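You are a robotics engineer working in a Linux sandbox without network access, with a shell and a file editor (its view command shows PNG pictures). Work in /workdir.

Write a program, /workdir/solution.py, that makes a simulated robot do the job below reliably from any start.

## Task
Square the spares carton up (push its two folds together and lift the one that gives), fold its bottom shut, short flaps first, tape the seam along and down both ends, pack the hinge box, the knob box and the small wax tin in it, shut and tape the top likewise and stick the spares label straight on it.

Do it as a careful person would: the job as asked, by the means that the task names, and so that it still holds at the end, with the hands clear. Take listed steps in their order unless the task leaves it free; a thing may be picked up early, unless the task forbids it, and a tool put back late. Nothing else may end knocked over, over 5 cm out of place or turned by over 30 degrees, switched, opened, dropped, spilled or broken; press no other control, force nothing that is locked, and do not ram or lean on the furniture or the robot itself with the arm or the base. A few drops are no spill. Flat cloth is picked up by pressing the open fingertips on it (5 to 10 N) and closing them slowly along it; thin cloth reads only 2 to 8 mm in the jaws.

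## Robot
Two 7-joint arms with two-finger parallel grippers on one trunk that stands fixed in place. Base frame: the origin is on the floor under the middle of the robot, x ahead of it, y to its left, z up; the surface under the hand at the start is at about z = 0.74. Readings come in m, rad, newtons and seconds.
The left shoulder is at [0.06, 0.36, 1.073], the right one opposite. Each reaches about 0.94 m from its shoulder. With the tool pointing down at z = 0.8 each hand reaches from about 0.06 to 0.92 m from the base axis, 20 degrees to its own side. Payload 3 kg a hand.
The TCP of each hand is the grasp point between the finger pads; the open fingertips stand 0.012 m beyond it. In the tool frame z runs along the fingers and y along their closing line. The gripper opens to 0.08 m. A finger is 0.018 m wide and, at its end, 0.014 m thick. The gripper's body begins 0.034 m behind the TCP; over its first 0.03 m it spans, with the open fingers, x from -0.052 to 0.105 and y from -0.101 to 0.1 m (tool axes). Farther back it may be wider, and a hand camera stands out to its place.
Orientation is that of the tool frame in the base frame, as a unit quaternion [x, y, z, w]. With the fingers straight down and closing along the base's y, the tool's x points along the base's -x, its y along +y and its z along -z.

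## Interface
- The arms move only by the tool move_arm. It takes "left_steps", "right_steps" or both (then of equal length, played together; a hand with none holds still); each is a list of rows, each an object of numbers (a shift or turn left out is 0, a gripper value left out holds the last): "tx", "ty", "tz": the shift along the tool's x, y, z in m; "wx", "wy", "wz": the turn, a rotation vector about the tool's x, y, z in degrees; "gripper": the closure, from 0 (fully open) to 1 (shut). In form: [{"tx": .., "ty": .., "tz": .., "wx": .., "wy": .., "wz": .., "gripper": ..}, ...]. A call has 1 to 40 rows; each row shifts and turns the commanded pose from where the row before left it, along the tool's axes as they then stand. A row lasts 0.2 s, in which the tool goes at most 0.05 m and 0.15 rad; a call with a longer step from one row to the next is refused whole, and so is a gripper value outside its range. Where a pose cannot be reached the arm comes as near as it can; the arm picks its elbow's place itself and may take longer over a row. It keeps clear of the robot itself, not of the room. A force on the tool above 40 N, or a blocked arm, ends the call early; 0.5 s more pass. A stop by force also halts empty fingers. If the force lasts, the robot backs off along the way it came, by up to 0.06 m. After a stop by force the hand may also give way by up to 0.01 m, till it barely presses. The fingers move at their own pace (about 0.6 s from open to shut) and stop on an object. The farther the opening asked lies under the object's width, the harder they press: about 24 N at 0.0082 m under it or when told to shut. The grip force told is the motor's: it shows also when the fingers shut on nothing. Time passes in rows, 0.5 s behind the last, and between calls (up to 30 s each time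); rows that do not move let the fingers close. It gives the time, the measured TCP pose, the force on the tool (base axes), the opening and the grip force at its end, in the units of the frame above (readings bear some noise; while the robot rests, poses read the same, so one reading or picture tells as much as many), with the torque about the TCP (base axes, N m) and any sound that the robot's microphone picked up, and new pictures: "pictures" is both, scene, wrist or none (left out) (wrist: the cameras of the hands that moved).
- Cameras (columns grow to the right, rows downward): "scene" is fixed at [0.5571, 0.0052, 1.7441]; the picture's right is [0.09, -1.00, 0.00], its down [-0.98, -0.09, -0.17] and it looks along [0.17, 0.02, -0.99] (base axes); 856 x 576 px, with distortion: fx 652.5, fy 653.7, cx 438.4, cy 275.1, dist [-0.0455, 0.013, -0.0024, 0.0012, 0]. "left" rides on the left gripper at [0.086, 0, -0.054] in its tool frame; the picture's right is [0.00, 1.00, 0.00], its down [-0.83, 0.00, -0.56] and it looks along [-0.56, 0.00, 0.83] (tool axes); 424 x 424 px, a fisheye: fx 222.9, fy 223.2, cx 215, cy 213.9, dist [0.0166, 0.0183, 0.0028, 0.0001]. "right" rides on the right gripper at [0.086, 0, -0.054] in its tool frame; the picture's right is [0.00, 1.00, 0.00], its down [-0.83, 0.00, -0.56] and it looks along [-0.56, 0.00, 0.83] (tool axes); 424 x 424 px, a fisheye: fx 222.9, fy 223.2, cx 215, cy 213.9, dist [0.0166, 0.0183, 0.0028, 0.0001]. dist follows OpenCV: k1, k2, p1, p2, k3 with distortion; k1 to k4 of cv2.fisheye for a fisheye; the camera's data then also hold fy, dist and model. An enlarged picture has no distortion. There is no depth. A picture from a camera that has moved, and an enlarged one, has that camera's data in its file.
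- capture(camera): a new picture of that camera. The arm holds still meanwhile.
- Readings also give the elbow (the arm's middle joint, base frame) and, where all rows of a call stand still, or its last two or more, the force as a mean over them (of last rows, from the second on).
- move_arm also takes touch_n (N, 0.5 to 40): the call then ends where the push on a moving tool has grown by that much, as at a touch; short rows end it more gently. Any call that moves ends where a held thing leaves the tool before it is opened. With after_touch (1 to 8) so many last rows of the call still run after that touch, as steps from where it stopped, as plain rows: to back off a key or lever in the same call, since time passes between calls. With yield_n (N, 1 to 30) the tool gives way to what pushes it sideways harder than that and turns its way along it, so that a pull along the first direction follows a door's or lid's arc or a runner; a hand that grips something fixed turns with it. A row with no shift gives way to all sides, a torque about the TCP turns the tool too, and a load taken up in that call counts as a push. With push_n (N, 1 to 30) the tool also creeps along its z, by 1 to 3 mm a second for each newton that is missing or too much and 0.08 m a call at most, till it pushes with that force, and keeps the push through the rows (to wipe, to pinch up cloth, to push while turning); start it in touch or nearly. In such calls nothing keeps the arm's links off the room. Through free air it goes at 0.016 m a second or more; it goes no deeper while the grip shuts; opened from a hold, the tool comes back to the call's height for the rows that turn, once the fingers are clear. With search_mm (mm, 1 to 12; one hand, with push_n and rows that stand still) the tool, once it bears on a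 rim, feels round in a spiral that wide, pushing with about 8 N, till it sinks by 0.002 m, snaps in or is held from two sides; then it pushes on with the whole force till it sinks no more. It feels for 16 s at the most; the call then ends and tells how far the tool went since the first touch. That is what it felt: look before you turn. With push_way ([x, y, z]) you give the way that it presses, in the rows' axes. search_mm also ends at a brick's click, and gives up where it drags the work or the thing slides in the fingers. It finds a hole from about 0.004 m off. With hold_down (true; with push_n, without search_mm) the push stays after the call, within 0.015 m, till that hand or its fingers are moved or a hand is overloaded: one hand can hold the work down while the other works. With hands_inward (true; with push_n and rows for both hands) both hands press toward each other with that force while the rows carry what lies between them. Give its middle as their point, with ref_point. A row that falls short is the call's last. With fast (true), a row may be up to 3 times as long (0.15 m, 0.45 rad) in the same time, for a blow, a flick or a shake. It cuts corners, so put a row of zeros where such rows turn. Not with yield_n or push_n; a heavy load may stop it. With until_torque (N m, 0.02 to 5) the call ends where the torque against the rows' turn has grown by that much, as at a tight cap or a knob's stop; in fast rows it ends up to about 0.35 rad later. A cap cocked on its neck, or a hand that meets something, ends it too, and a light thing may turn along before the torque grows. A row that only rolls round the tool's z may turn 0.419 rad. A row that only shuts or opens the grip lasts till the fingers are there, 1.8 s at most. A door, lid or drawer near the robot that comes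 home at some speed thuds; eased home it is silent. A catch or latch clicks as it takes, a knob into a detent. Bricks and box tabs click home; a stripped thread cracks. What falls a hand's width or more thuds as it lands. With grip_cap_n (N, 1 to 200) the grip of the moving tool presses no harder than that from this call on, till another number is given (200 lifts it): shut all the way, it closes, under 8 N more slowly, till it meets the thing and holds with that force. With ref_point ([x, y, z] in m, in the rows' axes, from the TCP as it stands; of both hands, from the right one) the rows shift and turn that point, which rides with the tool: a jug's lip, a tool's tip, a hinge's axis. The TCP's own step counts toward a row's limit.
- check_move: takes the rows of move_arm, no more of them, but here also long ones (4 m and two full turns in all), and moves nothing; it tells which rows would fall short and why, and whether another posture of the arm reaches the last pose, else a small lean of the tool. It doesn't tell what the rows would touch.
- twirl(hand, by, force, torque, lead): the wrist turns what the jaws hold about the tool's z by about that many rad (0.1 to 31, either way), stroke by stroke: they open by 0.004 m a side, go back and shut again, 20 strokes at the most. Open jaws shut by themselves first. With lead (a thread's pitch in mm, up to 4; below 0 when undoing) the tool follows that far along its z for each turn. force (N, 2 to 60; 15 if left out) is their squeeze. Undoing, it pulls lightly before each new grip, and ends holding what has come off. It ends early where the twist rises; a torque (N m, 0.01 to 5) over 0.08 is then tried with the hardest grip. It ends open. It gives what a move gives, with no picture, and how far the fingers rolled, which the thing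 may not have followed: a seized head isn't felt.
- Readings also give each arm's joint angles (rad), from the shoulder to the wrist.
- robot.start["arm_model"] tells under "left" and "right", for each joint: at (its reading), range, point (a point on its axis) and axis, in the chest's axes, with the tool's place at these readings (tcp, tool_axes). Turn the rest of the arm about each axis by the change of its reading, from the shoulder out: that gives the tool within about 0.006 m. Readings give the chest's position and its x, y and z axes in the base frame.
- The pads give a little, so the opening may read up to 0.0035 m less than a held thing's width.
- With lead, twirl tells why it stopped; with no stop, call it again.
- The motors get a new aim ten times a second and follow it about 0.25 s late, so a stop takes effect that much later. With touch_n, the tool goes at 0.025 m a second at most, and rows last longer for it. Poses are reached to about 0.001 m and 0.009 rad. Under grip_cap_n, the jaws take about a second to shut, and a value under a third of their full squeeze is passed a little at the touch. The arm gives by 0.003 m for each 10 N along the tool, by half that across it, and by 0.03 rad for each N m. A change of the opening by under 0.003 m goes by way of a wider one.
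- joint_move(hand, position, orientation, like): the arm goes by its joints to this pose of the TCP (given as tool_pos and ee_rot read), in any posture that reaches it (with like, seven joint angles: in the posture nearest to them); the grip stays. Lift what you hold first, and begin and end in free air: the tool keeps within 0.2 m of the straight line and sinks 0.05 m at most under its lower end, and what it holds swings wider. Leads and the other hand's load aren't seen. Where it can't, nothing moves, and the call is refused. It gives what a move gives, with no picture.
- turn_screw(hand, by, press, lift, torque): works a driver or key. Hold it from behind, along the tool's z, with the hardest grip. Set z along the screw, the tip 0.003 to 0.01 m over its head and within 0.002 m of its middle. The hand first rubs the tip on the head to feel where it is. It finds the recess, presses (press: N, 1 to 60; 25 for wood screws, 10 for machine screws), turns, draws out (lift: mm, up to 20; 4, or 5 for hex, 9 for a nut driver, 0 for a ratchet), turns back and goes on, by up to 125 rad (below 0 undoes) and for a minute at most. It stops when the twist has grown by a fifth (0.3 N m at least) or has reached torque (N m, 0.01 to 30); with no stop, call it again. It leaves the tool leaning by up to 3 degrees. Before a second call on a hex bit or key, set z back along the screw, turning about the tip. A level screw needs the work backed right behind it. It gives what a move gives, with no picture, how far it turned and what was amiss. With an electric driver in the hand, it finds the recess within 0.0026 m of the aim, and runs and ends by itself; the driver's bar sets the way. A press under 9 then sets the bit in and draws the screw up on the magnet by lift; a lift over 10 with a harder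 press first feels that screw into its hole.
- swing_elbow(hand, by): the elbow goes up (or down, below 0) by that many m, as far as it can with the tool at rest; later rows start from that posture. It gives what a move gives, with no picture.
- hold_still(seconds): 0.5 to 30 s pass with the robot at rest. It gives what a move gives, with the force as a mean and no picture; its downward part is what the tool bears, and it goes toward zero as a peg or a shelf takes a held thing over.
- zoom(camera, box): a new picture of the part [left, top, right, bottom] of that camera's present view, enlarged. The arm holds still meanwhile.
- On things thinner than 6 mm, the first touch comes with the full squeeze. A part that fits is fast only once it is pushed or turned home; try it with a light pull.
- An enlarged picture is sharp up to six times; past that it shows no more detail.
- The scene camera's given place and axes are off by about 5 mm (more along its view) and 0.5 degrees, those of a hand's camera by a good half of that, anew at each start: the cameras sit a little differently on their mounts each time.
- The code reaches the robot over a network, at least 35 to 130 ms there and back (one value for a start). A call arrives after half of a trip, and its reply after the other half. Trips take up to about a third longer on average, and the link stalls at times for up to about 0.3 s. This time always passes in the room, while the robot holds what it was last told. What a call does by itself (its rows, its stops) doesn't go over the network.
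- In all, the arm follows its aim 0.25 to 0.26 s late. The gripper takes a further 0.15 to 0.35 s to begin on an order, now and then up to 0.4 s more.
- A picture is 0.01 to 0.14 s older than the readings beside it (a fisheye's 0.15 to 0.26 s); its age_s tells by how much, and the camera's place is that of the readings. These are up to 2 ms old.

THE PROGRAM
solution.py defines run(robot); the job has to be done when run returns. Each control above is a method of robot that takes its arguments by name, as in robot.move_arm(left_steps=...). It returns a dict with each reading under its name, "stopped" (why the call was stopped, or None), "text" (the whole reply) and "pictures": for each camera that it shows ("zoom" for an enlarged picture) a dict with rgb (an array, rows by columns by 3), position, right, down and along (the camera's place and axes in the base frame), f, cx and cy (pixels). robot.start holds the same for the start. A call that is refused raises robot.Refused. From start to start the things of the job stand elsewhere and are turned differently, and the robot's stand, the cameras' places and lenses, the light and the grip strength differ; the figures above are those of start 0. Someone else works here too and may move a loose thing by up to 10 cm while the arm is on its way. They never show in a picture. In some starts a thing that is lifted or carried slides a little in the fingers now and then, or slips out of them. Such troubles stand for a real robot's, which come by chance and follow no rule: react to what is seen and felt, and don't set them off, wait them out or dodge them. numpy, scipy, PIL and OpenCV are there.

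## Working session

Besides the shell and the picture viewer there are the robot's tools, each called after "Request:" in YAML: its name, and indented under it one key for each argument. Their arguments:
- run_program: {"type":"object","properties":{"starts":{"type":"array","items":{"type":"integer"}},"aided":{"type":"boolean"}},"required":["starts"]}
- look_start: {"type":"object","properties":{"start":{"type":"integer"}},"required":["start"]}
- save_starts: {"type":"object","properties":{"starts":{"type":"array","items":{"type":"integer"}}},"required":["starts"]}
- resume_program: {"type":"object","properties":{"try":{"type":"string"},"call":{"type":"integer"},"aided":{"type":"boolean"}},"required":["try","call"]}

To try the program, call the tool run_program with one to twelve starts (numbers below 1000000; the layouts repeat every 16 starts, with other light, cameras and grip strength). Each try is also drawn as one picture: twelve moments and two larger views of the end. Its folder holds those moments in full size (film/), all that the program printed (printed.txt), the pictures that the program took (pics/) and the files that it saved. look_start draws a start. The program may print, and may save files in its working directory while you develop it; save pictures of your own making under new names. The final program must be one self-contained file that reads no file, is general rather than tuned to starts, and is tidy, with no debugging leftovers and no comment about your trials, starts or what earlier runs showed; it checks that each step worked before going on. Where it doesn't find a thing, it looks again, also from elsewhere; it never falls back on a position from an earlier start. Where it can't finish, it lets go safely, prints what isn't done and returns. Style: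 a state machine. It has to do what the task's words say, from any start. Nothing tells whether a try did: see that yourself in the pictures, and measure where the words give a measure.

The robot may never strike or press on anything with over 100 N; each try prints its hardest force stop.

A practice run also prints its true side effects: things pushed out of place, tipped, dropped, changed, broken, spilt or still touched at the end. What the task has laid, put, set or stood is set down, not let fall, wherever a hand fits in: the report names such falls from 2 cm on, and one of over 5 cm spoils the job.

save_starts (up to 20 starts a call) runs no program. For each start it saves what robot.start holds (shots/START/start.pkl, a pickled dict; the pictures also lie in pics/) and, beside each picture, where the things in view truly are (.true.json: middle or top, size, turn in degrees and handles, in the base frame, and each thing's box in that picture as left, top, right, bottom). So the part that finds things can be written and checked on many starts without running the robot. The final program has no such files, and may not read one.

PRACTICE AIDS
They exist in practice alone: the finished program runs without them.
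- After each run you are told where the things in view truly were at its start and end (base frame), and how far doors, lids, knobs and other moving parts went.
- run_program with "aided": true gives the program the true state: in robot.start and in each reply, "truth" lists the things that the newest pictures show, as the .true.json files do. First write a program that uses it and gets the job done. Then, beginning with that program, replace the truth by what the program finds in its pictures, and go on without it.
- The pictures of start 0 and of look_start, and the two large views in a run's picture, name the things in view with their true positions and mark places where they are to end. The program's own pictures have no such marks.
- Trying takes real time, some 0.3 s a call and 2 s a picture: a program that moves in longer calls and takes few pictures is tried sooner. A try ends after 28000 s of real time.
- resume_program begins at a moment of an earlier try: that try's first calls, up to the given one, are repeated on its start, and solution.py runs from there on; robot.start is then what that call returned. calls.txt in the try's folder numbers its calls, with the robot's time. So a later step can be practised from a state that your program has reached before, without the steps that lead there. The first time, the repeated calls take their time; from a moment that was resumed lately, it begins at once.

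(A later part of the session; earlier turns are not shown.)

```bash
cd /workdir; ls src dev; wc -l src/*.py; cat src/p1.py
```

```text
dev:
c1.py
chk.py
col.py
dry.py
e1.py
e10.py
e11.py
e12.py
e13.py
e14.py
e2.py
e3.py
e4.py
e5.py
e6.py
e7.py
e8.py
e9.py
k1.py
k2.py
k3.py
k4.py
k5.py
kin.py
lay.py
lib.py
m1.py
mk.sh
mont.py
mt.py
pl.py
pp.sh
rect.py
st1.py
st2.py
st3.py
st4.py
st5.py
st6.py
st7.py
sv.py
v1.py
v2.py
v3.py
v4.py

src:
p1.py
p2.py
p3.py
  228 src/p1.py
  293 src/p2.py
  679 src/p3.py
 1200 total
"""Erects, tapes, packs, shuts and labels the spares carton.

The file has four parts: poses, the arms, sight (outlines of simple solids are fitted to the pictures of
the two hand cameras) and the job itself, a state machine. Lengths are in metres and angles in degrees.
"""
from dataclasses import dataclass, replace
from itertools import product

import cv2
import numpy as np
from scipy.spatial.transform import Rotation

X, Y, Z = np.eye(3)
SIDE = {"left": 1, "right": -1}
TABLE = 0.74

# The hand, in its tool frame.
OPEN = 0.08
FINGERTIP = 0.012
FINGER_HALF_WIDTH = 0.009
FINGER_THICKNESS = 0.014
CAMERA = np.array([0.086, 0.0, -0.054])


class Setback(Exception):
    """A step did not turn out as it should."""


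# ---------------------------------------------------------------------------------------------- poses

def sin(degrees):
    return np.sin(np.radians(degrees))


def cos(degrees):
    return np.cos(np.radians(degrees))


def wrap(degrees, period=360):
    return (degrees + period / 2) % period - period / 2


def unit(vector):
    return np.asarray(vector, float) / np.linalg.norm(vector)


def heading(vector):
    return np.degrees(np.arctan2(vector[1], vector[0]))


def rot(axis, degrees):
    return Rotation.from_rotvec(unit(axis) * np.radians(degrees)).as_matrix()


def pose(position, rotation=np.eye(3)):
    matrix = np.eye(4)
    matrix[:3, :3], matrix[:3, 3] = rotation, position
    return matrix


def standing(x, y, yaw, z=TABLE):
    """The frame of a thing that stands level."""
    return pose([x, y, z], rot(Z, yaw))


def axes(z, x):
    """The rotation with this z axis whose x axis lies as near as it can to the one given."""
    y = unit(np.cross(z, x))
    return np.column_stack([np.cross(y, unit(z)), y, unit(z)])


def down(yaw):
    """Fingers straight down; at yaw 0 the hand's camera is on the robot's side."""
    return rot(Z, yaw) @ axes(-Z, -X)


def carry(frame, points):
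    """Points given in a frame, in the axes that the frame is given in."""
    return np.asarray(points, float) @ frame[:3, :3].T + frame[:3, 3]


def shifted(frame, by):
    return pose(frame[:3, 3] + by, frame[:3, :3])


def raised(frame, by):
    return shifted(frame, by * Z)


def backed(frame, by):
    """A hand pose drawn back along the fingers."""
    return shifted(frame, -by * frame[:3, 2])


def touching(point, rotation, across=0.0, along=0.0):
    """The hand pose that puts a spot on the fingers' ends (its tool x and y) at a point."""
    return pose(np.asarray(point) - rotation @ [across, along, FINGERTIP], rotation)


def between(start, end):
    """Shift and rotation vector (rad) from one pose to another, in the first one's axes."""
    step = np.linalg.inv(start) @ end
    return step[:3, 3], Rotation.from_matrix(step[:3, :3]).as_rotvec()


def blend(start, end, share):
    shift, turn = between(start, end)
    return start @ pose(share * shift, Rotation.from_rotvec(share * turn).as_matrix())


# ----------------------------------------------------------------------------------------------- arms

class Arms:
    """Moves the hands through poses given in the base frame and keeps the newest readings."""

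    def __init__(self, robot):
        self.robot = robot
        self.reply = robot.start
        self.aim = {hand: self.at(hand) for hand in SIDE}
        self.load = {hand: 0.0 for hand in SIDE}
        self.sounds = ""

    def at(self, hand):
        return pose(self.reply[f"{hand}_tool_pos"], Rotation.from_quat(self.reply[f"{hand}_ee_rot"]).as_matrix())

    def force(self, hand):
        """What pushes on the hand, apart from the weight of its load."""
        return np.array(self.reply[f"{hand}_ft_force"]) + self.load[hand] * Z

    def width(self, hand):
        return self.reply[f"{hand}_grip_width"]

    def shoulder(self, hand):
        return np.array(self.reply["chest position"]) + [0.06, 0.36 * SIDE[hand], 0]

    def reaches(self, hand, target, spare=0.0):
        """Whether the arm is long enough for a pose and its last joint turns far enough."""
        wrist = backed(target, 0.21)[:3, 3] - self.shoulder(hand)
        axial = wrist @ target[:3, 2]
        radial = np.linalg.norm(wrist - axial * target[:3, 2])
        twist = wrap(SIDE[hand] * (heading(-target[:3, 0]) - heading(wrist)) + 45) - 45
        return np.hypot(axial, radial - 0.088) < 0.705 - spare and -200 < twist < 105

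    def move(self, left=None, right=None, step=0.04, turn=0.13, width=None, **options):
        """Takes one hand or both through poses, by at most `step` m and `turn` rad a row.

        Returns whether a touch (option touch_n) ended the move. Any other stop is a setback.
        """
        ways = {hand: [way] if isinstance(way, np.ndarray) else list(way)
                for hand, way in (("left", left), ("right", right)) if way is not None}
        widths = width if isinstance(width, dict) else {hand: width for hand in ways}
        for hand in ways:
            if np.linalg.norm(self.force(hand)) < 1.6:
                self.aim[hand] = self.at(hand)
        rows = self.rows(ways, step, turn)
        for first in range(0, len(rows), 40):
            steps = {f"{hand}_steps": [] for hand in ways}
            for row, hand in product(rows[first:first + 40], ways):
                shift, spin = between(self.aim[hand], row[hand])
                values = map(float, [*shift, *np.degrees(spin)])
                steps[f"{hand}_steps"].append(dict(zip(("tx", "ty", "tz", "wx", "wy", "wz"), values)))
                self.aim[hand] = row[hand]
            for hand in ways:
                if widths.get(hand) is not None:
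                    steps[f"{hand}_steps"][0]["gripper"] = self.closure(widths[hand])
            if self.play(steps, options):
                return True
            self.check_arrival(ways)
        return False

    def rows(self, ways, step, turn):
        """Cuts the hands' ways into rows that keep in time with each other and begin and end gently."""
        legs = max(map(len, ways.values()))
        ways = {hand: [self.aim[hand]] + way + way[-1:] * (legs - len(way)) for hand, way in ways.items()}
        lengths = [max(np.linalg.norm(part) / most + 1e-6 for way in ways.values()
                       for part, most in zip(between(way[leg], way[leg + 1]), (step, turn))) for leg in range(legs)]
        total = sum(lengths)
        pace = [0.6] + [1.0] * int(np.ceil(max(total - 1.3, 0))) + [0.5, 0.2] if total > 0.3 else [1.0]
        progress = np.interp(np.cumsum(pace) / sum(pace) * total, np.cumsum([0] + lengths), range(legs + 1))
        return [{hand: blend(way[leg], way[leg + 1], reached - leg) for hand, way in ways.items()}
                for reached in progress for leg in [min(int(reached), legs - 1)]]

    def play(self, steps, options):
        self.reply = self.robot.move_arm(**steps, **options)
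        self.sounds += str(self.reply.get("heard") or "")
        stopped = self.reply["stopped"]
        if stopped:
            self.aim = {hand: self.at(hand) for hand in SIDE}
            if "touch_n" not in options or "as much as" not in stopped:
                raise Setback(f"the arm {stopped}")
        return bool(stopped)

    def check_arrival(self, hands):
        for hand in hands:
            shift, turn = map(np.linalg.norm, between(self.at(hand), self.aim[hand]))
            shift -= 0.0008 * np.linalg.norm(self.force(hand))
            if shift > 0.006 or turn > 0.07:
                self.aim[hand] = self.at(hand)
            if shift > 0.025 or turn > 0.25:
                raise Setback(f"the {hand} hand fell short of its aim")

    @staticmethod
    def closure(width):
        return float(np.clip(1 - width / OPEN, 0, 1))

    def grip(self, hand, width, **options):
        """Sends the fingers to an opening and returns the one that they reach."""
        self.play({f"{hand}_steps": [{"gripper": self.closure(width)}]}, options)
        return self.width(hand)

    def rest(self, *hands, **options):
        """Holds still for a steady reading."""
        self.play({f"{hand}_steps": [{}, {}] for hand in hands}, options)

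    def press(self, hand, target, newtons):
        """Goes to a pose a little under a surface and trims the depth to bear down with this force."""
        self.move(**{hand: target}, step=0.008)
        self.rest(hand)
        excess = self.force(hand)[2] - newtons
        self.move(**{hand: raised(self.aim[hand], np.clip(excess * 0.00045, -0.006, 0.006))}, step=0.008)


def gaze(target, yaw, tilt, distance):
    """The hand pose whose camera has `target` in the middle of what the fingers leave free."""
    rotation = rot(Z, yaw) @ rot(Y, -tilt) @ down(0)
    return pose(np.asarray(target) - rotation @ (CAMERA + distance * np.array([-sin(14), 0, cos(14)])), rotation)
```

```bash
cd /workdir; cat src/p2.py
```

```text
# ---------------------------------------------------------------------------------------------- sight

# Each colour has a measure of the logarithms of red, green and blue, about 1 on it and 0 around it, that tells
# it apart in any light, and weights for the plain values, which put its edges in the right place.
COLOURS = {
    "card": (lambda r, g, b: (r - b + 0.3) / 0.75, (1, 0, -1)),
    "tape": (lambda r, g, b: (r - b - 0.55) / 0.4, (1, 0, -1)),
    "green": (lambda r, g, b: (g - 0.7 * r - 0.3 * b - 0.3 * np.maximum(r - b, 0)) / 0.35, (-1.5, 1, -0.3)),
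    "blue": (lambda r, g, b: (1.5 * b - r / 2 - g - 0.1) / 0.7, (-1, -0.7, 1)),
    "yellow": (lambda r, g, b: np.minimum((g - r / 2 - b / 2) / 0.35, (r - b + 0.2) / 0.8), (0.5, 0.5, -1)),
    "red": (lambda r, g, b: (r / 2 + b / 2 - g) / 0.4, (0.7, -1, 0.3)),
    "white": (lambda r, g, b: (r - np.log(70)) / 0.9 - 2 * np.maximum(np.abs(r - b) - 0.3, 0), (1, 0, 0)),
}


class View:
    """One picture of a hand's camera. `mount` corrects the camera's stated place (a shift and a turn)."""

    def __init__(self, hand, picture, mount, width):
        self.hand, self.mount, self.picture = hand, mount, picture
        self.position = np.array(picture["position"])
        self.axes = np.column_stack([unit(picture[axis]) for axis in ("right", "down", "along")])
        self.centre = np.array([picture["cx"], picture["cy"]]) - 0.5
        self.rgb = np.asarray(picture["rgb"], np.float32)
        self.gap = picture["f"] * np.arctan(width / 0.22) - 10
        self.maps = {}

    def colour(self, name):
        if name not in self.maps:
            measure, weights = COLOURS[name]
            likeness = np.clip(measure(*np.log(np.moveaxis(self.rgb, 2, 0) + 6)), -0.2, 1.3)
            self.maps[name] = np.dstack([likeness, self.rgb @ weights]).astype(np.float32)
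        return self.maps[name]

    def pixels(self, points, mount=None):
        mount = self.mount if mount is None else mount
        rays = (points - self.position) @ self.axes
        x, y, z = np.moveaxis(rays + mount[:3] + np.cross(mount[3:], rays), -1, 0)
        radius = np.hypot(x, y) + 1e-12
        angle = np.arctan2(radius, z)
        scale = angle * np.polyval([*self.picture["dist"][::-1], 1], angle ** 2) / radius
        return self.centre + np.stack([self.picture["f"] * scale * x, self.picture["fy"] * scale * y], -1)

    def shows(self, pixels):
        """Which pixels lie in the picture and clear of the camera's own hand."""
        right, low = np.moveaxis(pixels - self.centre, -1, 0)
        framed = (np.abs(right) < 203) & (low > -208) & (np.hypot(right, low) < 235)
        return framed & ((low < 48) | ((low < 115) & (np.abs(right) < self.gap)))

    def read(self, colour, pixels):
        """A colour's likeness and its plain weighted value at a grid of pixels."""
        grid = pixels.astype(np.float32)
        values = cv2.remap(self.colour(colour), grid, None, cv2.INTER_LINEAR, borderMode=cv2.BORDER_REPLICATE)
        return np.moveaxis(values, 2, 0)

    def outline(self, solids):
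        """Spots along the outline of some convex solids: two corners each and the share of the way between."""
        corners = np.concatenate(solids)
        rays = (corners - self.position) @ axes(corners.mean(0) - self.position, self.axes[:, 0])
        flat = (self.picture["f"] * rays[:, :2] / np.maximum(rays[:, 2:], 0.02)).astype(np.float32)
        ends = np.cumsum([0] + [len(solid) for solid in solids])
        hulls = [low + cv2.convexHull(flat[low:high], returnPoints=False).ravel() for low, high in zip(ends, ends[1:])]
        first = np.concatenate(hulls)
        second = np.concatenate([np.roll(hull, -1) for hull in hulls])
        sides = flat[second] - flat[first]
        lengths = np.linalg.norm(sides, axis=1) + 1e-6
        outward = np.column_stack([sides[:, 1], -sides[:, 0]]) / lengths[:, None]
        along = np.interp(np.arange(1, lengths.sum(), 3), np.cumsum([0, *lengths]), range(len(first) + 1))
        side, share = along.astype(int), along % 1
        beside = flat[first[side]] + share[:, None] * sides[side] + 2.5 * outward[side]
        beyond = beside @ outward.T - np.sum(flat[first] * outward, 1)
        free = np.maximum.reduceat(beyond, np.cumsum([0] + [len(hull) for hull in hulls[:-1]]), 1).min(1) > 0
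        return first[side[free]], second[side[free]], share[free, None]

    def match(self, colour, solids, reach):
        """Looks for the colour's edge within `reach` pixels of each spot of the solids' outline."""
        first, second, share = self.outline(solids)
        corners = np.concatenate(solids)
        spots = corners[first] + share * (corners[second] - corners[first])
        pixels = self.pixels(spots)
        ahead = self.pixels(spots + 0.01 * (corners[second] - corners[first])) - pixels
        normals = np.column_stack([ahead[:, 1], -ahead[:, 0]]) / (np.linalg.norm(ahead, axis=1)[:, None] + 1e-9)
        offsets = np.arange(-reach - 1, reach + 2)
        lines = self.read(colour, pixels[:, None] + np.arange(-reach - 4, reach + 5)[:, None] * normals[:, None])
        means = (lines[..., :-2] + lines[..., 1:-1] + lines[..., 2:]) / 3
        inside, (drop, steps) = means[0, :, :-4], means[..., :-4] - means[..., 4:]
        merit = (inside > 0.4) * np.clip(drop, 0, 0.5) * np.sqrt(np.maximum(steps, 0))
        peaks = (steps[:, 1:-1] >= steps[:, :-2]) & (steps[:, 1:-1] > steps[:, 2:])
        merit = merit[:, 1:-1] * peaks * np.exp(-0.5 * (offsets[1:-1] / reach) ** 2)
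        row, best = np.arange(len(merit)), 1 + np.argmax(merit, 1)
        before, peak, after = (steps[row, best + k] for k in (-1, 0, 1))
        offset = offsets[best] + np.clip((after - before) / (2 * np.maximum(2 * peak - before - after, 1e-3)), -1, 1)
        edges = pixels + offset[:, None] * normals
        shown = self.shows(pixels)
        found = shown & self.shows(edges) & (merit.max(1) > 0) & (drop[row, best] > 0.15) & (peak > 12)
        return Match(first[found], second[found], share[found], edges[found], normals[found], shown.sum(), len(shown))


@dataclass
class Match:
    """Edges found in a picture for spots on an outline, and how many spots were in sight, of how many."""
    first: np.ndarray
    second: np.ndarray
    share: np.ndarray
    edges: np.ndarray
    normals: np.ndarray
    shown: int
    spots: int

    def misses(self, view, corners, mount):
        spots = corners[self.first] + self.share * (corners[self.second] - corners[self.first])
        return np.sum((view.pixels(spots, mount) - self.edges) * self.normals, 1)


def fit(views, colour, model, guess, spread, reaches=(10, 6, 4, 3), aligning=False):
    """Adjusts the numbers of a model (numbers -> convex solids) till its outline lies on the colour's edges.

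    `spread` says how far each number may be from the guess. When aligning, six more numbers for each hand
    follow the model's own: its camera's mount. Returns the numbers and the share of the outline that fits.
    """
    guess, spread = np.array(guess, float), np.array(spread, float)
    own = len(guess) - 12 * aligning

    def misses(numbers):
        corners = np.concatenate(model(numbers[:own]))
        mounts = dict(zip(SIDE, numbers[own:].reshape(-1, 6)))
        return np.concatenate([match.misses(view, corners, mounts.get(view.hand))
                               for view, match in zip(views, matches)])

    numbers = guess.copy()
    for reach in reaches:
        matches = [view.match(colour, model(numbers[:own]), reach) for view in views]
        miss = misses(numbers)
        slopes = np.column_stack([(misses(numbers + nudge) - miss) * 100 for nudge in np.diag(spread / 100)])
        change = np.zeros(len(guess))
        for scale in reach * np.array([1, 0.5, 0.3, 0.2]):
            weights = 0.3 / (1 + ((miss + slopes @ change) / scale) ** 2) ** 2
            change = -np.linalg.solve(slopes.T * weights @ slopes + np.eye(len(guess)),
                                      slopes.T * weights @ miss + (numbers - guess) / spread)
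        numbers += change * spread
    shown = max(sum(match.shown for match in matches), 0.8 * min(match.spots for match in matches), 1)
    return numbers, np.sum(np.abs(misses(numbers)) < 1.5) / shown


def block(xs, ys, zs):
    return np.array(list(product(xs, ys, zs)), float)


def drum(x, y, radius, zs):
    return np.array([[x + radius * cos(angle), y + radius * sin(angle), z] for angle in range(0, 360, 15) for z in zs])


@dataclass(frozen=True)
class Thing:
    """Something that lies level on the table, known by the solids in it that have one colour."""
    name: str
    colour: str
    solids: tuple
    yaws: range
    size: tuple = ()

    def model(self, place):
        frame = standing(*place)
        return [carry(frame, solid) for solid in self.solids]

    def gap(self, place, points):
        """How far points lie from the thing's footprint, seen from above."""
        local = (np.asarray(points)[..., :2] - place[:2]) @ rot(Z, place[2])[:2, :2]
        return np.linalg.norm(np.maximum(np.abs(local) - np.array(self.size[:2]) / 2, 0), axis=-1)

    def rim(self, place, length=0.0, width=0.0):
        """Points round the footprint, made longer and wider by so much."""
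        spots = block((-0.5, 0, 0.5), (-0.5, 0, 0.5), [0]) * np.add(self.size, (length, width, 0))
        return carry(standing(*place), spots)

    def fit(self, views, place, reaches=(8, 5, 3, 3)):
        return fit(views, self.colour, self.model, place, [0.02, 0.02, 10, 0.0001], reaches)

    def search(self, views):
        """The best place (x, y, yaw, z) anywhere on the table, and how well it fits."""
        guesses = [place for view in views for place in self.candidates(view)]
        return max((self.fit(views, place) for place in guesses), key=lambda result: result[1])

    def candidates(self, view):
        """The places where a stencil of the thing best fits the view, spread out as a map of the table."""
        corners = np.concatenate(self.solids)
        radius = np.linalg.norm(corners[:, :2], axis=1).max()
        cell = max(0.003, radius / 35)
        xs, ys = np.meshgrid(np.arange(0.36, 1.15, cell), np.arange(-0.8, 0.8, cell))
        pixels = view.pixels(np.stack([xs, ys, np.full_like(xs, TABLE + corners[:, 2].max())], -1))
        chart = np.where(view.shows(pixels), view.read(self.colour, pixels)[0], np.float32(0.3))
        half = int(radius / cell) + 4
        responses = []
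        for yaw in self.yaws:
            stencil = np.zeros((2 * half + 1,) * 2, np.float32)
            for solid in self.solids:
                cells = np.rint((solid @ rot(Z, yaw).T)[:, :2] / cell + half).astype(np.int32)
                cv2.fillConvexPoly(stencil, cv2.convexHull(cells), 1)
            border = cv2.dilate(stencil, np.ones((5, 5))) - stencil
            responses.append(cv2.filter2D(chart, -1, stencil / stencil.sum() - border / border.sum()))
        best, turned = np.where(xs > 0.5, np.max(responses, 0), -1), np.argmax(responses, 0)
        for _ in range(2):
            top = np.unravel_index(np.argmax(best), best.shape)
            yield np.array([xs[top], ys[top], self.yaws[turned[top]], TABLE])
            best[np.hypot(xs - xs[top], ys - ys[top]) < radius] = -1


def printed_box(name, colour, length, width, height):
    """A small box, known by the coloured patch on its lid."""
    patch = block((-0.4 * length, 0.4 * length), (-0.35 * width, 0.35 * width), [height])
    return Thing(name, colour, (patch,), range(0, 180, 15), (length, width, height))


HINGES = printed_box("hinge box", "green", 0.1, 0.048, 0.03)
KNOBS = printed_box("knob box", "blue", 0.085, 0.052, 0.036)
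TIN = Thing("small wax tin", "yellow", (drum(0, 0, 0.028, (0.002, 0.034)),), range(1), (0.056, 0.056, 0.034))
ITEMS = (HINGES, KNOBS, TIN)
GUN = Thing("tape gun", "red", (block((-0.1535, -0.03), (-0.026, -0.006), (0.018, 0.04)),
                                drum(0.037, 0.009, 0.037, [0.052])), range(0, 360, 10))
LABEL = Thing("spares label", "white", (block((-0.038, 0.038), (-0.057, 0.057), [0.075]),), range(-170, 0, 10))
FLAT = Thing("flat carton", "card", (block((-0.1285, 0.1285), (0.03, 0.191), (0.004, 0.009)),
                                     block((-0.1315, 0.1315), (-0.191, 0.03), (0.008, 0.0125))),
             range(-60, 61, 6), (0.262, 0.38, 0.0125))

# The opened carton: inside half sizes, board and flaps. Its frame has x along the seam and the front wall at -y.
HALF_LENGTH, HALF_WIDTH, BOARD, FLAP = 0.11, 0.08, 0.0035, 0.08


@dataclass(frozen=True)
class Carton:
    """The opened carton: `lying` on its front wall, standing `inverted` on its top flaps, or `upright`.

    `shear` is the angle at its corners. The flaps that are uppermost (when lying, those toward the robot)
    are at 0 in line with their walls and at 90 when shut; `ends` are the short ones at -x and +x.
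    """
    posture: str
    x: float
    y: float
    yaw: float
    shear: float = 90
    front: float = 0
    back: float = 0
    ends: tuple = (0, 0)

    @property
    def frame(self):
        level = standing(self.x, self.y, self.yaw)
        if self.posture != "lying":
            return level
        return level @ pose([0.131, 0, BOARD + HALF_WIDTH * sin(self.shear)], axes(-X, -Y))

    @property
    def long_hinge(self):
        return 0.103 if self.posture == "upright" else 0.182

    @property
    def short_hinge(self):
        return self.long_hinge - 0.0035

    @property
    def top(self):
        return self.long_hinge + BOARD / 2

    def numbers(self):
        return [self.x, self.y, self.yaw, self.shear, self.front, self.back, *self.ends]

    def adjusted(self, numbers):
        return Carton(self.posture, *numbers[:6], tuple(numbers[6:]))

    def solids(self):
        across = np.array([cos(self.shear), sin(self.shear), 0])
        plates = [(-HALF_WIDTH * across, X, HALF_LENGTH, self.long_hinge, self.front),
                  (HALF_WIDTH * across, -X, HALF_LENGTH, self.long_hinge, self.back),
                  (-HALF_LENGTH * X, -across, HALF_WIDTH, self.short_hinge, self.ends[0]),
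                  (HALF_LENGTH * X, across, HALF_WIDTH, self.short_hinge, self.ends[1])]
        solids = []
        for middle, along, half, hinge, fold in plates:
            out = np.cross(along, Z)
            wall = block((-half - 0.002, half + 0.002), (0, BOARD), (self.long_hinge - hinge, hinge))
            flap = block((0.002 - half, half - 0.002), (-BOARD / 2, BOARD / 2), (0, FLAP)) @ rot(X, fold).T
            solids += [middle + solid @ [along, out, Z] for solid in (wall, flap + [0, BOARD / 2, hinge])]
        if self.posture == "upright":
            solids.append(block((-HALF_LENGTH, HALF_LENGTH), (-HALF_WIDTH, HALF_WIDTH), (0, 0.007)))
        frame = self.frame
        return [carry(frame, solid) for solid in solids]

    def fit(self, views):
        """The carton that best fits the views, starting from this one, and how well it fits."""
        numbers, score = fit(views, "card", lambda numbers: self.adjusted(numbers).solids(), self.numbers(),
                             [0.03, 0.03, 10, 8, 12, 12, 10, 10], (18, 14, 10, 7, 5, 3, 3))
        return self.adjusted(numbers), score
```

```bash
cd /workdir; sed -n 1,340p src/p3.py
```

```text
# ------------------------------------------------------------------------------- hand poses for the work

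STATION_X = 0.64
TRAVEL_Z = 1.07
GUN_WEIGHT = 4.1
GUN_ROLLER = np.array([0.141, -0.05, 0.029])
GUN_GRASP = pose([-0.036, -0.016, 0.029], down(0))


def aloft(hand_pose, height=TRAVEL_Z):
    """The same pose, raised to a height from which the hand can travel."""
    return raised(hand_pose, max(height - hand_pose[2, 3], 0))


def on_folds(flat, middle, left_rise, right_rise, squeeze, left_lean, right_lean):
    """Both hands, with their fingers' edges on the folds of a carton whose two lower walls rise in a V."""
    crease = np.array([0, middle, 0.004])
    left = crease + 2 * HALF_LENGTH * np.array([0, cos(left_rise), sin(left_rise)])
    right = crease + 2 * HALF_WIDTH * np.array([0, -cos(right_rise), sin(right_rise)])
    inward = squeeze * unit(right - left)
    return on_fold(flat, 1, left + inward, left_lean), on_fold(flat, -1, right - inward, right_lean)


def on_fold(flat, side, point, lean):
    return flat @ touching(point, rot(X, -side * lean) @ down(90 * side), across=FINGER_HALF_WIDTH)


def on_short_flap(carton, side, shear, fold, radius, off=0.0):
    """The open hand, leaning outward, with its inner finger on the outside of a short flap."""
    along = -np.array([cos(shear), sin(shear), 0])
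    out = side * np.cross(along, Z)
    point = (-side * HALF_LENGTH * X + carton.short_hinge * Z + 0.01 * side * along
             + radius * (cos(fold) * Z - sin(fold) * out) + (BOARD + off) * (cos(fold) * out + sin(fold) * Z))
    rotation = axes(-cos(35) * Z - sin(35) * out, along)
    return carton.frame @ touching(point, rotation, along=-np.sign(rotation[:, 1] @ out) * (OPEN / 2 + FINGER_THICKNESS))


def on_long_flap(carton, side, fold, radius, lean, off=0.0, inside=False):
    """The half open hand, leaning outward, with both fingers on one face of a long flap."""
    out = side * Y
    normal = (-1 if inside else 1) * (cos(fold) * out + sin(fold) * Z)
    point = (HALF_WIDTH * out + carton.long_hinge * Z + radius * (cos(fold) * Z - sin(fold) * out)
             + (off if inside else off + BOARD) * normal)
    rotation = axes(-cos(lean) * Z - sin(lean) * out, out)
    return carton.frame @ touching(point, rotation, across=-FINGER_HALF_WIDTH * np.sign(rotation[:, 0] @ normal))


def on_front_edge(carton, fold, radius):
    """The fingers' ends on the front flap's free edge: pushed there, the carton does not slide away."""
    point = np.array([0, -HALF_WIDTH, carton.long_hinge]) + rot(X, -fold) @ [0, -0.002, radius]
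    return carton.frame @ touching(point, axes(sin(32) * Y - cos(32) * Z, -Y))


def with_gun(carton, x, height, slope, y=0.0):
    """The hand that holds the gun's roller at a point over the seam, the gun sloping down away from the robot."""
    forward, up = cos(slope) * X - sin(slope) * Z, sin(slope) * X + cos(slope) * Z
    rotation = np.column_stack([forward, up, np.cross(forward, up)])
    return carton.frame @ pose([x, y, carton.top + height] - rotation @ GUN_ROLLER, rotation) @ GUN_GRASP


def on_long_walls(carton, height, roll, slope, gap):
    """Both open hands, pointing at each other, with their fingers' ends on the two long walls."""
    reach = HALF_WIDTH + BOARD + gap + FINGER_HALF_WIDTH * abs(sin(slope))
    height += FINGER_HALF_WIDTH * (1 - cos(slope))
    return tuple(carton.frame @ touching([0, side * reach, height],
                                         rot(Y, roll) @ rot(X, side * slope) @ axes(-side * Y, Z)) for side in (1, -1))


def in_carton(carton, x, height, roll):
    """The hand, which only just fits, inside the carton; a roll swings its fingers toward the near end."""
    return carton.frame @ pose([x - 0.068 * sin(roll), -0.022, height], rot(Y, roll) @ down(-90))


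def pinching(frame, x, height, pitch, width=0.0):
    """The hand that slopes down along a frame's x, with the inner edge of its lower fingertip at a point."""
    rotation = axes(cos(pitch) * X - sin(pitch) * Z, -Y)
    return frame @ touching([x, 0, height], rotation, along=-np.sign(rotation[2, 1]) * width / 2)


# -------------------------------------------------------------------------------------------- the job

class Job:
    """The state machine. Each state does one step, checks it and returns the state that follows."""

    TRIES = 4

    def __init__(self, robot):
        self.arms = Arms(robot)
        self.mounts = {hand: np.zeros(6) for hand in SIDE}
        self.places = {}
        self.held = {}
        self.carton = None
        self.station_y = None
        self.unpacked = list(ITEMS)
        self.undone = ["square the carton up", "fold the bottom shut", "tape the bottom", "pack the carton",
                       "fold the top shut", "tape the top", "stick the label on"]

    def run(self):
        state, setbacks = self.survey, {}
        while state:
            try:
                state = self.step(state)
            except (Setback, self.arms.robot.Refused) as setback:
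                print(f"{state.__name__}: {setback}")
                setbacks[state] = setbacks.get(state, 0) + 1
                self.let_go()
                if setbacks[state] >= self.TRIES:
                    break
        print(f"Not done: {', '.join(self.undone)}." if self.undone else "The carton is packed, shut and labelled.")

    def step(self, state):
        return state()

    def tick_off(self, step):
        if step in self.undone:
            self.undone.remove(step)

    def let_go(self):
        """Takes both hands up out of the work and sets down what they hold."""
        for hand in SIDE:
            try:
                thing, _ = self.held.get(hand, (None, None))
                if thing and self.arms.width(hand) < 0.015:
                    self.forget(hand)
                elif not thing and 0.001 < self.arms.width(hand) < 0.01:
                    self.arms.grip(hand, 0.03)
                self.arms.move(**{hand: aloft(self.arms.at(hand))}, step=0.02)
                if hand in self.held:
                    self.set_down(hand, self.places[thing])
            except (Setback, self.arms.robot.Refused) as setback:
                print(f"while letting go: {setback}")
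        if self.carton:
            self.carton = replace(self.carton)

    def both(self, pairs, **options):
        """Moves the two hands together through (left, right) pairs of poses."""
        left, right = zip(*pairs)
        return self.arms.move(left, right, **options)

    # Looking.

    def views(self, width=None, **ways):
        """Takes hands to places and a picture from each."""
        self.arms.move(**ways, width=width)
        self.arms.rest(*ways, pictures="wrist")
        pictures = self.arms.reply["pictures"]
        return [View(hand, pictures[hand], self.mounts[hand], self.arms.width(hand)) for hand in ways]

    def table_views(self, hands=tuple(SIDE)):
        """Ever new views of the whole table."""
        for x, y, yaw in ((0.72, 0.26, 0), (0.78, 0.42, -25), (0.78, 0.13, 0)):
            yield self.views(**{hand: [aloft(self.arms.at(hand)), gaze([x, y * SIDE[hand], TABLE], yaw * SIDE[hand], 12, 0.47)]
                                for hand in hands})

    def find(self, things, hands=tuple(SIDE)):
        """Searches the table for things, from more places if need be. Returns the first views."""
        missing, first = list(things), None
        for views in self.table_views(hands):
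            first = first or views
            for thing in list(missing):
                place, score = thing.search(views)
                if score > 0.45:
                    self.places[thing] = place
                    missing.remove(thing)
            if not missing:
                return first
        raise Setback(f"the {missing[0].name} is not to be seen")

    def close_in(self, hand, thing, look_from, width):
        """Looks at a thing from close by till it is seen to lie where the hand is aimed."""
        for _ in range(4):
            expected = self.places[thing]
            spot = look_from(expected)
            way = [aloft(spot, min(self.arms.at(hand)[2, 3], TRAVEL_Z)), spot]
            views = self.views(**{hand: way}, width=width)
            place, score = thing.fit(views, expected)
            if score < 0.6:
                place, score = max((place, score), thing.search(views), key=lambda result: result[1])
            if score < 0.45:
                self.find([thing], [hand] if self.held else SIDE)
                continue
            self.places[thing] = place
            if np.linalg.norm(place[:2] - expected[:2]) < 0.012:
                return place
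        raise Setback(f"the {thing.name} could not be made out")

    def inspect(self, expected=None):
        """Looks at the opened carton with both cameras and brings its description up to date."""
        expected = expected or self.carton
        for swing in (60, 35):
            middle = [expected.x, expected.y, TABLE + 0.7 * expected.long_hinge]
            views = self.views(**{hand: [aloft(self.arms.at(hand)), gaze(middle, -swing * side, 27, 0.42)]
                                  for hand, side in SIDE.items()})
            carton, score = expected.fit(views)
            for x, y in product((0, -0.06, 0.06), repeat=2):
                if score < 0.6 and (x or y):
                    other = replace(expected, x=expected.x + x, y=expected.y + y).fit(views)
                    carton, score = max((carton, score), other, key=lambda result: result[1])
            if score > 0.45:
                self.carton = carton
                return views
        raise Setback("the carton is not as it should be")

    # Handling loose things.

    def grasp_for(self, hand, item, place, most_lean=35):
        """The most upright grasp of an item that the arm reaches, or None."""
        centre = carry(standing(*place), [0, 0, item.size[2] - 0.004])
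        away = heading(centre - self.arms.shoulder(hand))
        yaws = away + np.arange(0, 360, 30) if item is TIN else place[2] + np.array([0, 180])
        others = [other for other in self.unpacked if other is not item]
        for lean in range(0, most_lean + 1, 5):
            options = []
            for yaw in yaws:
                pitch, roll = lean * np.clip(2 * cos(away - yaw), -1, 1), min(lean, 12) * sin(away - yaw)
                grasp = pose(centre + 0.0001 * lean * Z, rot(Z, yaw) @ rot(Y, -pitch) @ rot(X, roll) @ down(0))
                if pitch <= 20 and self.arms.reaches(hand, grasp, 0.005):
                    fingers = carry(grasp, [[0, -0.045, 0], [0, 0.045, 0]])
                    room = min([0.025] + [other.gap(self.places[other], fingers).min() for other in others])
                    options.append((room - 0.00002 * abs(wrap(yaw - away + 60 * SIDE[hand])), grasp))
            if options:
                return max(options, key=lambda option: option[0])[1]
        return None

    def pick_up(self, hand, thing, grasp_at, width):
        """Grasps a thing that is `width` wide and lifts it a little; `grasp_at` gives the grasp for its place."""
        def grasp_or_stop(place):
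            if (grasp := grasp_at(place)) is None:
                raise Setback(f"the {thing.name} is out of reach")
            return grasp

        place = self.close_in(hand, thing, lambda place: backed(grasp_or_stop(place), 0.12), OPEN)
        grasp = grasp_or_stop(place)
        self.arms.move(**{hand: backed(grasp, 0.035)}, step=0.025, width=width + 0.022)
        if self.arms.move(**{hand: grasp}, step=0.01, touch_n=8):
            raise Setback(f"the fingers came down on something by the {thing.name}")
        if abs(self.arms.grip(hand, 0) - width) > 0.005:
            self.arms.grip(hand, OPEN)
            raise Setback(f"the fingers missed the {thing.name}")
        self.held[hand] = thing, np.linalg.inv(standing(*place)) @ self.arms.at(hand)
        self.arms.load[hand] = GUN_WEIGHT if thing is GUN else 1.3
        self.arms.move(**{hand: raised(grasp, 0.06)}, step=0.012)
        if self.arms.width(hand) < width - 0.006:
            raise Setback(f"the {thing.name} slipped out")

    def forget(self, hand):
        self.held.pop(hand, None)
        self.arms.load[hand] = 0.0

    def release(self, hand):
        """Opens the fingers just enough to leave what they hold."""
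        self.forget(hand)
        self.arms.grip(hand, self.arms.width(hand) + 0.016)

    def set_down(self, hand, place):
        thing, grasp = self.held[hand]
        target = standing(*place) @ grasp
        self.arms.move(**{hand: [aloft(target, self.arms.at(hand)[2, 3]), raised(target, 0.025)]}, step=0.03, turn=0.1)
        self.arms.move(**{hand: raised(target, -0.006)}, touch_n=1.5 + self.arms.load[hand] * 0.6)
        self.release(hand)
        self.places[thing] = place
        self.arms.move(**{hand: backed(self.arms.at(hand), 0.09)}, step=0.025)

    def room_at(self, item, place):
        """How far an item at a place, with fingers at its sides, would be from the other things."""
        rim = np.concatenate([item.rim(place), item.rim(place, -item.size[0], 0.04)])
        others = [(other, self.places[other]) for other in (*self.unpacked, FLAT) if other is not item]
        return min(other.gap(where, rim).min() for other, where in others)

    def is_parked(self, item, place):
        """Whether an item is out of the way of the work and can be picked from straight above."""
        return (item.rim(place)[:, 1].min() > self.station_y + 0.24
                and FLAT.gap(self.places[FLAT], item.rim(place)).min() > 0.025
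                and self.grasp_for("left", item, place, 5) is not None)

    def parking_place(self, item):
        """The roomiest place to the left of the work for the item that the left hand holds."""
        now, shoulder = self.places[item], self.arms.shoulder("left")
        options = []
        for x, y, turn in product(np.arange(0.57, 0.83, 0.025), np.arange(0.28, 0.46, 0.025), (0, 40, -40)):
            y += self.station_y
            place = np.array([x, y, now[2] + turn + heading([x, y] - shoulder[:2]) - heading(now[:2] - shoulder[:2]), TABLE])
            rim = item.rim(place)
            if rim[:, 0].min() > 0.53 and self.station_y + 0.25 < rim[:, 1].min() and rim[:, 1].max() < self.station_y + 0.49:
                cost = 0.02 * np.linalg.norm(place[:2] - now[:2]) + 0.00005 * abs(turn)
                options.append((cost - min(self.room_at(item, place), 0.045), place))
        for _, place in sorted(options, key=lambda option: option[0]):
            if (self.arms.reaches("left", standing(*place) @ self.held["left"][1], 0.01) and self.is_parked(item, place)
                    and self.grasp_for("left", item, place + [0.01, 0, 0, 0], 0) is not None):
                return place
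        raise Setback(f"there is no room for the {item.name}")

    def pull_nearer(self, item):
        """Slides an item that is too far off to be grasped toward the robot, with the fingertips on its lid."""
        hand = min(SIDE, key=lambda hand: np.linalg.norm(self.places[item][:2] - self.arms.shoulder(hand)[:2]))

        def contact(place):
            away = heading(place[:2] - self.arms.shoulder(hand)[:2])
            for forward, lean in product((0.006, -0.002, -0.01, -0.016), (30, 45)):
                spot = standing(*place[:2], away, place[3]) @ touching(
                    [forward, 0, item.size[2]], rot(Y, -lean) @ down(180), across=-FINGER_HALF_WIDTH)
                if self.arms.reaches(hand, spot):
                    return spot
            raise Setback(f"the {item.name} is out of reach")

        def merit(shift):
            graspable = self.grasp_for(hand, item, place + 0.8 * shift, 30) is not None
            return graspable, min(self.room_at(item, place + shift), 0.01) - 0.05 * np.linalg.norm(shift)

        self.arms.move(**{hand: pose(self.arms.at(hand)[:3, 3], down(-60 * SIDE[hand]))})
        place = self.close_in(hand, item, lambda place: backed(contact(place), 0.12), OPEN)
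        back = heading(self.arms.shoulder(hand)[:2] - place[:2])
        shift = max((length * np.array([cos(back + swerve), sin(back + swerve), 0, 0])
                     for length in (0.03, 0.045, 0.06, 0.08) for swerve in (0, 30, -30, 55, -55)), key=merit)
        spot = contact(place)
        self.arms.move(**{hand: raised(spot, 0.015)}, step=0.025, width=0)
        self.arms.press(hand, raised(spot, -0.002), 4)
        self.arms.move(**{hand: shifted(self.arms.aim[hand], [*shift[:2], 0])}, step=0.008)
        self.arms.move(**{hand: backed(raised(self.arms.aim[hand], 0.02), 0.06)}, step=0.02)
        self.places[item] = place + shift

    def turn_to(self, hand, target):
        """Lifts a hand and turns it toward a pose the way round that its wrist allows."""
        here = self.arms.at(hand)
        middle = heading(here[:3, 3] - self.arms.shoulder(hand)) - 45 * SIDE[hand]
        start, end = (wrap(heading(-frame[:3, 0]) - middle) for frame in (here, target))
        if abs(end - start) > 140:
            spot = aloft(here, TABLE + 0.17)[:3, 3]
            self.arms.move(**{hand: [pose(spot, here[:3, :3]), pose(spot, down(middle + (start + end) / 2))]})

    # The states.

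    def survey(self):
        """Finds everything, learns from the flat carton how the cameras sit and chooses where to work."""
        views = self.find([FLAT, GUN, LABEL, *ITEMS])
        x, y = self.places[FLAT][:2]
        for reach, yaw, tilt in ((0.17, 70, -8), (0, -60, 27)):
            views += self.views(**{hand: gaze([x, y + reach * side, TABLE + 0.04], yaw * side, tilt, 0.42)
                                   for hand, side in SIDE.items()})
        numbers, score = fit(views, FLAT.colour, FLAT.model, [*self.places[FLAT], *np.zeros(12)],
```

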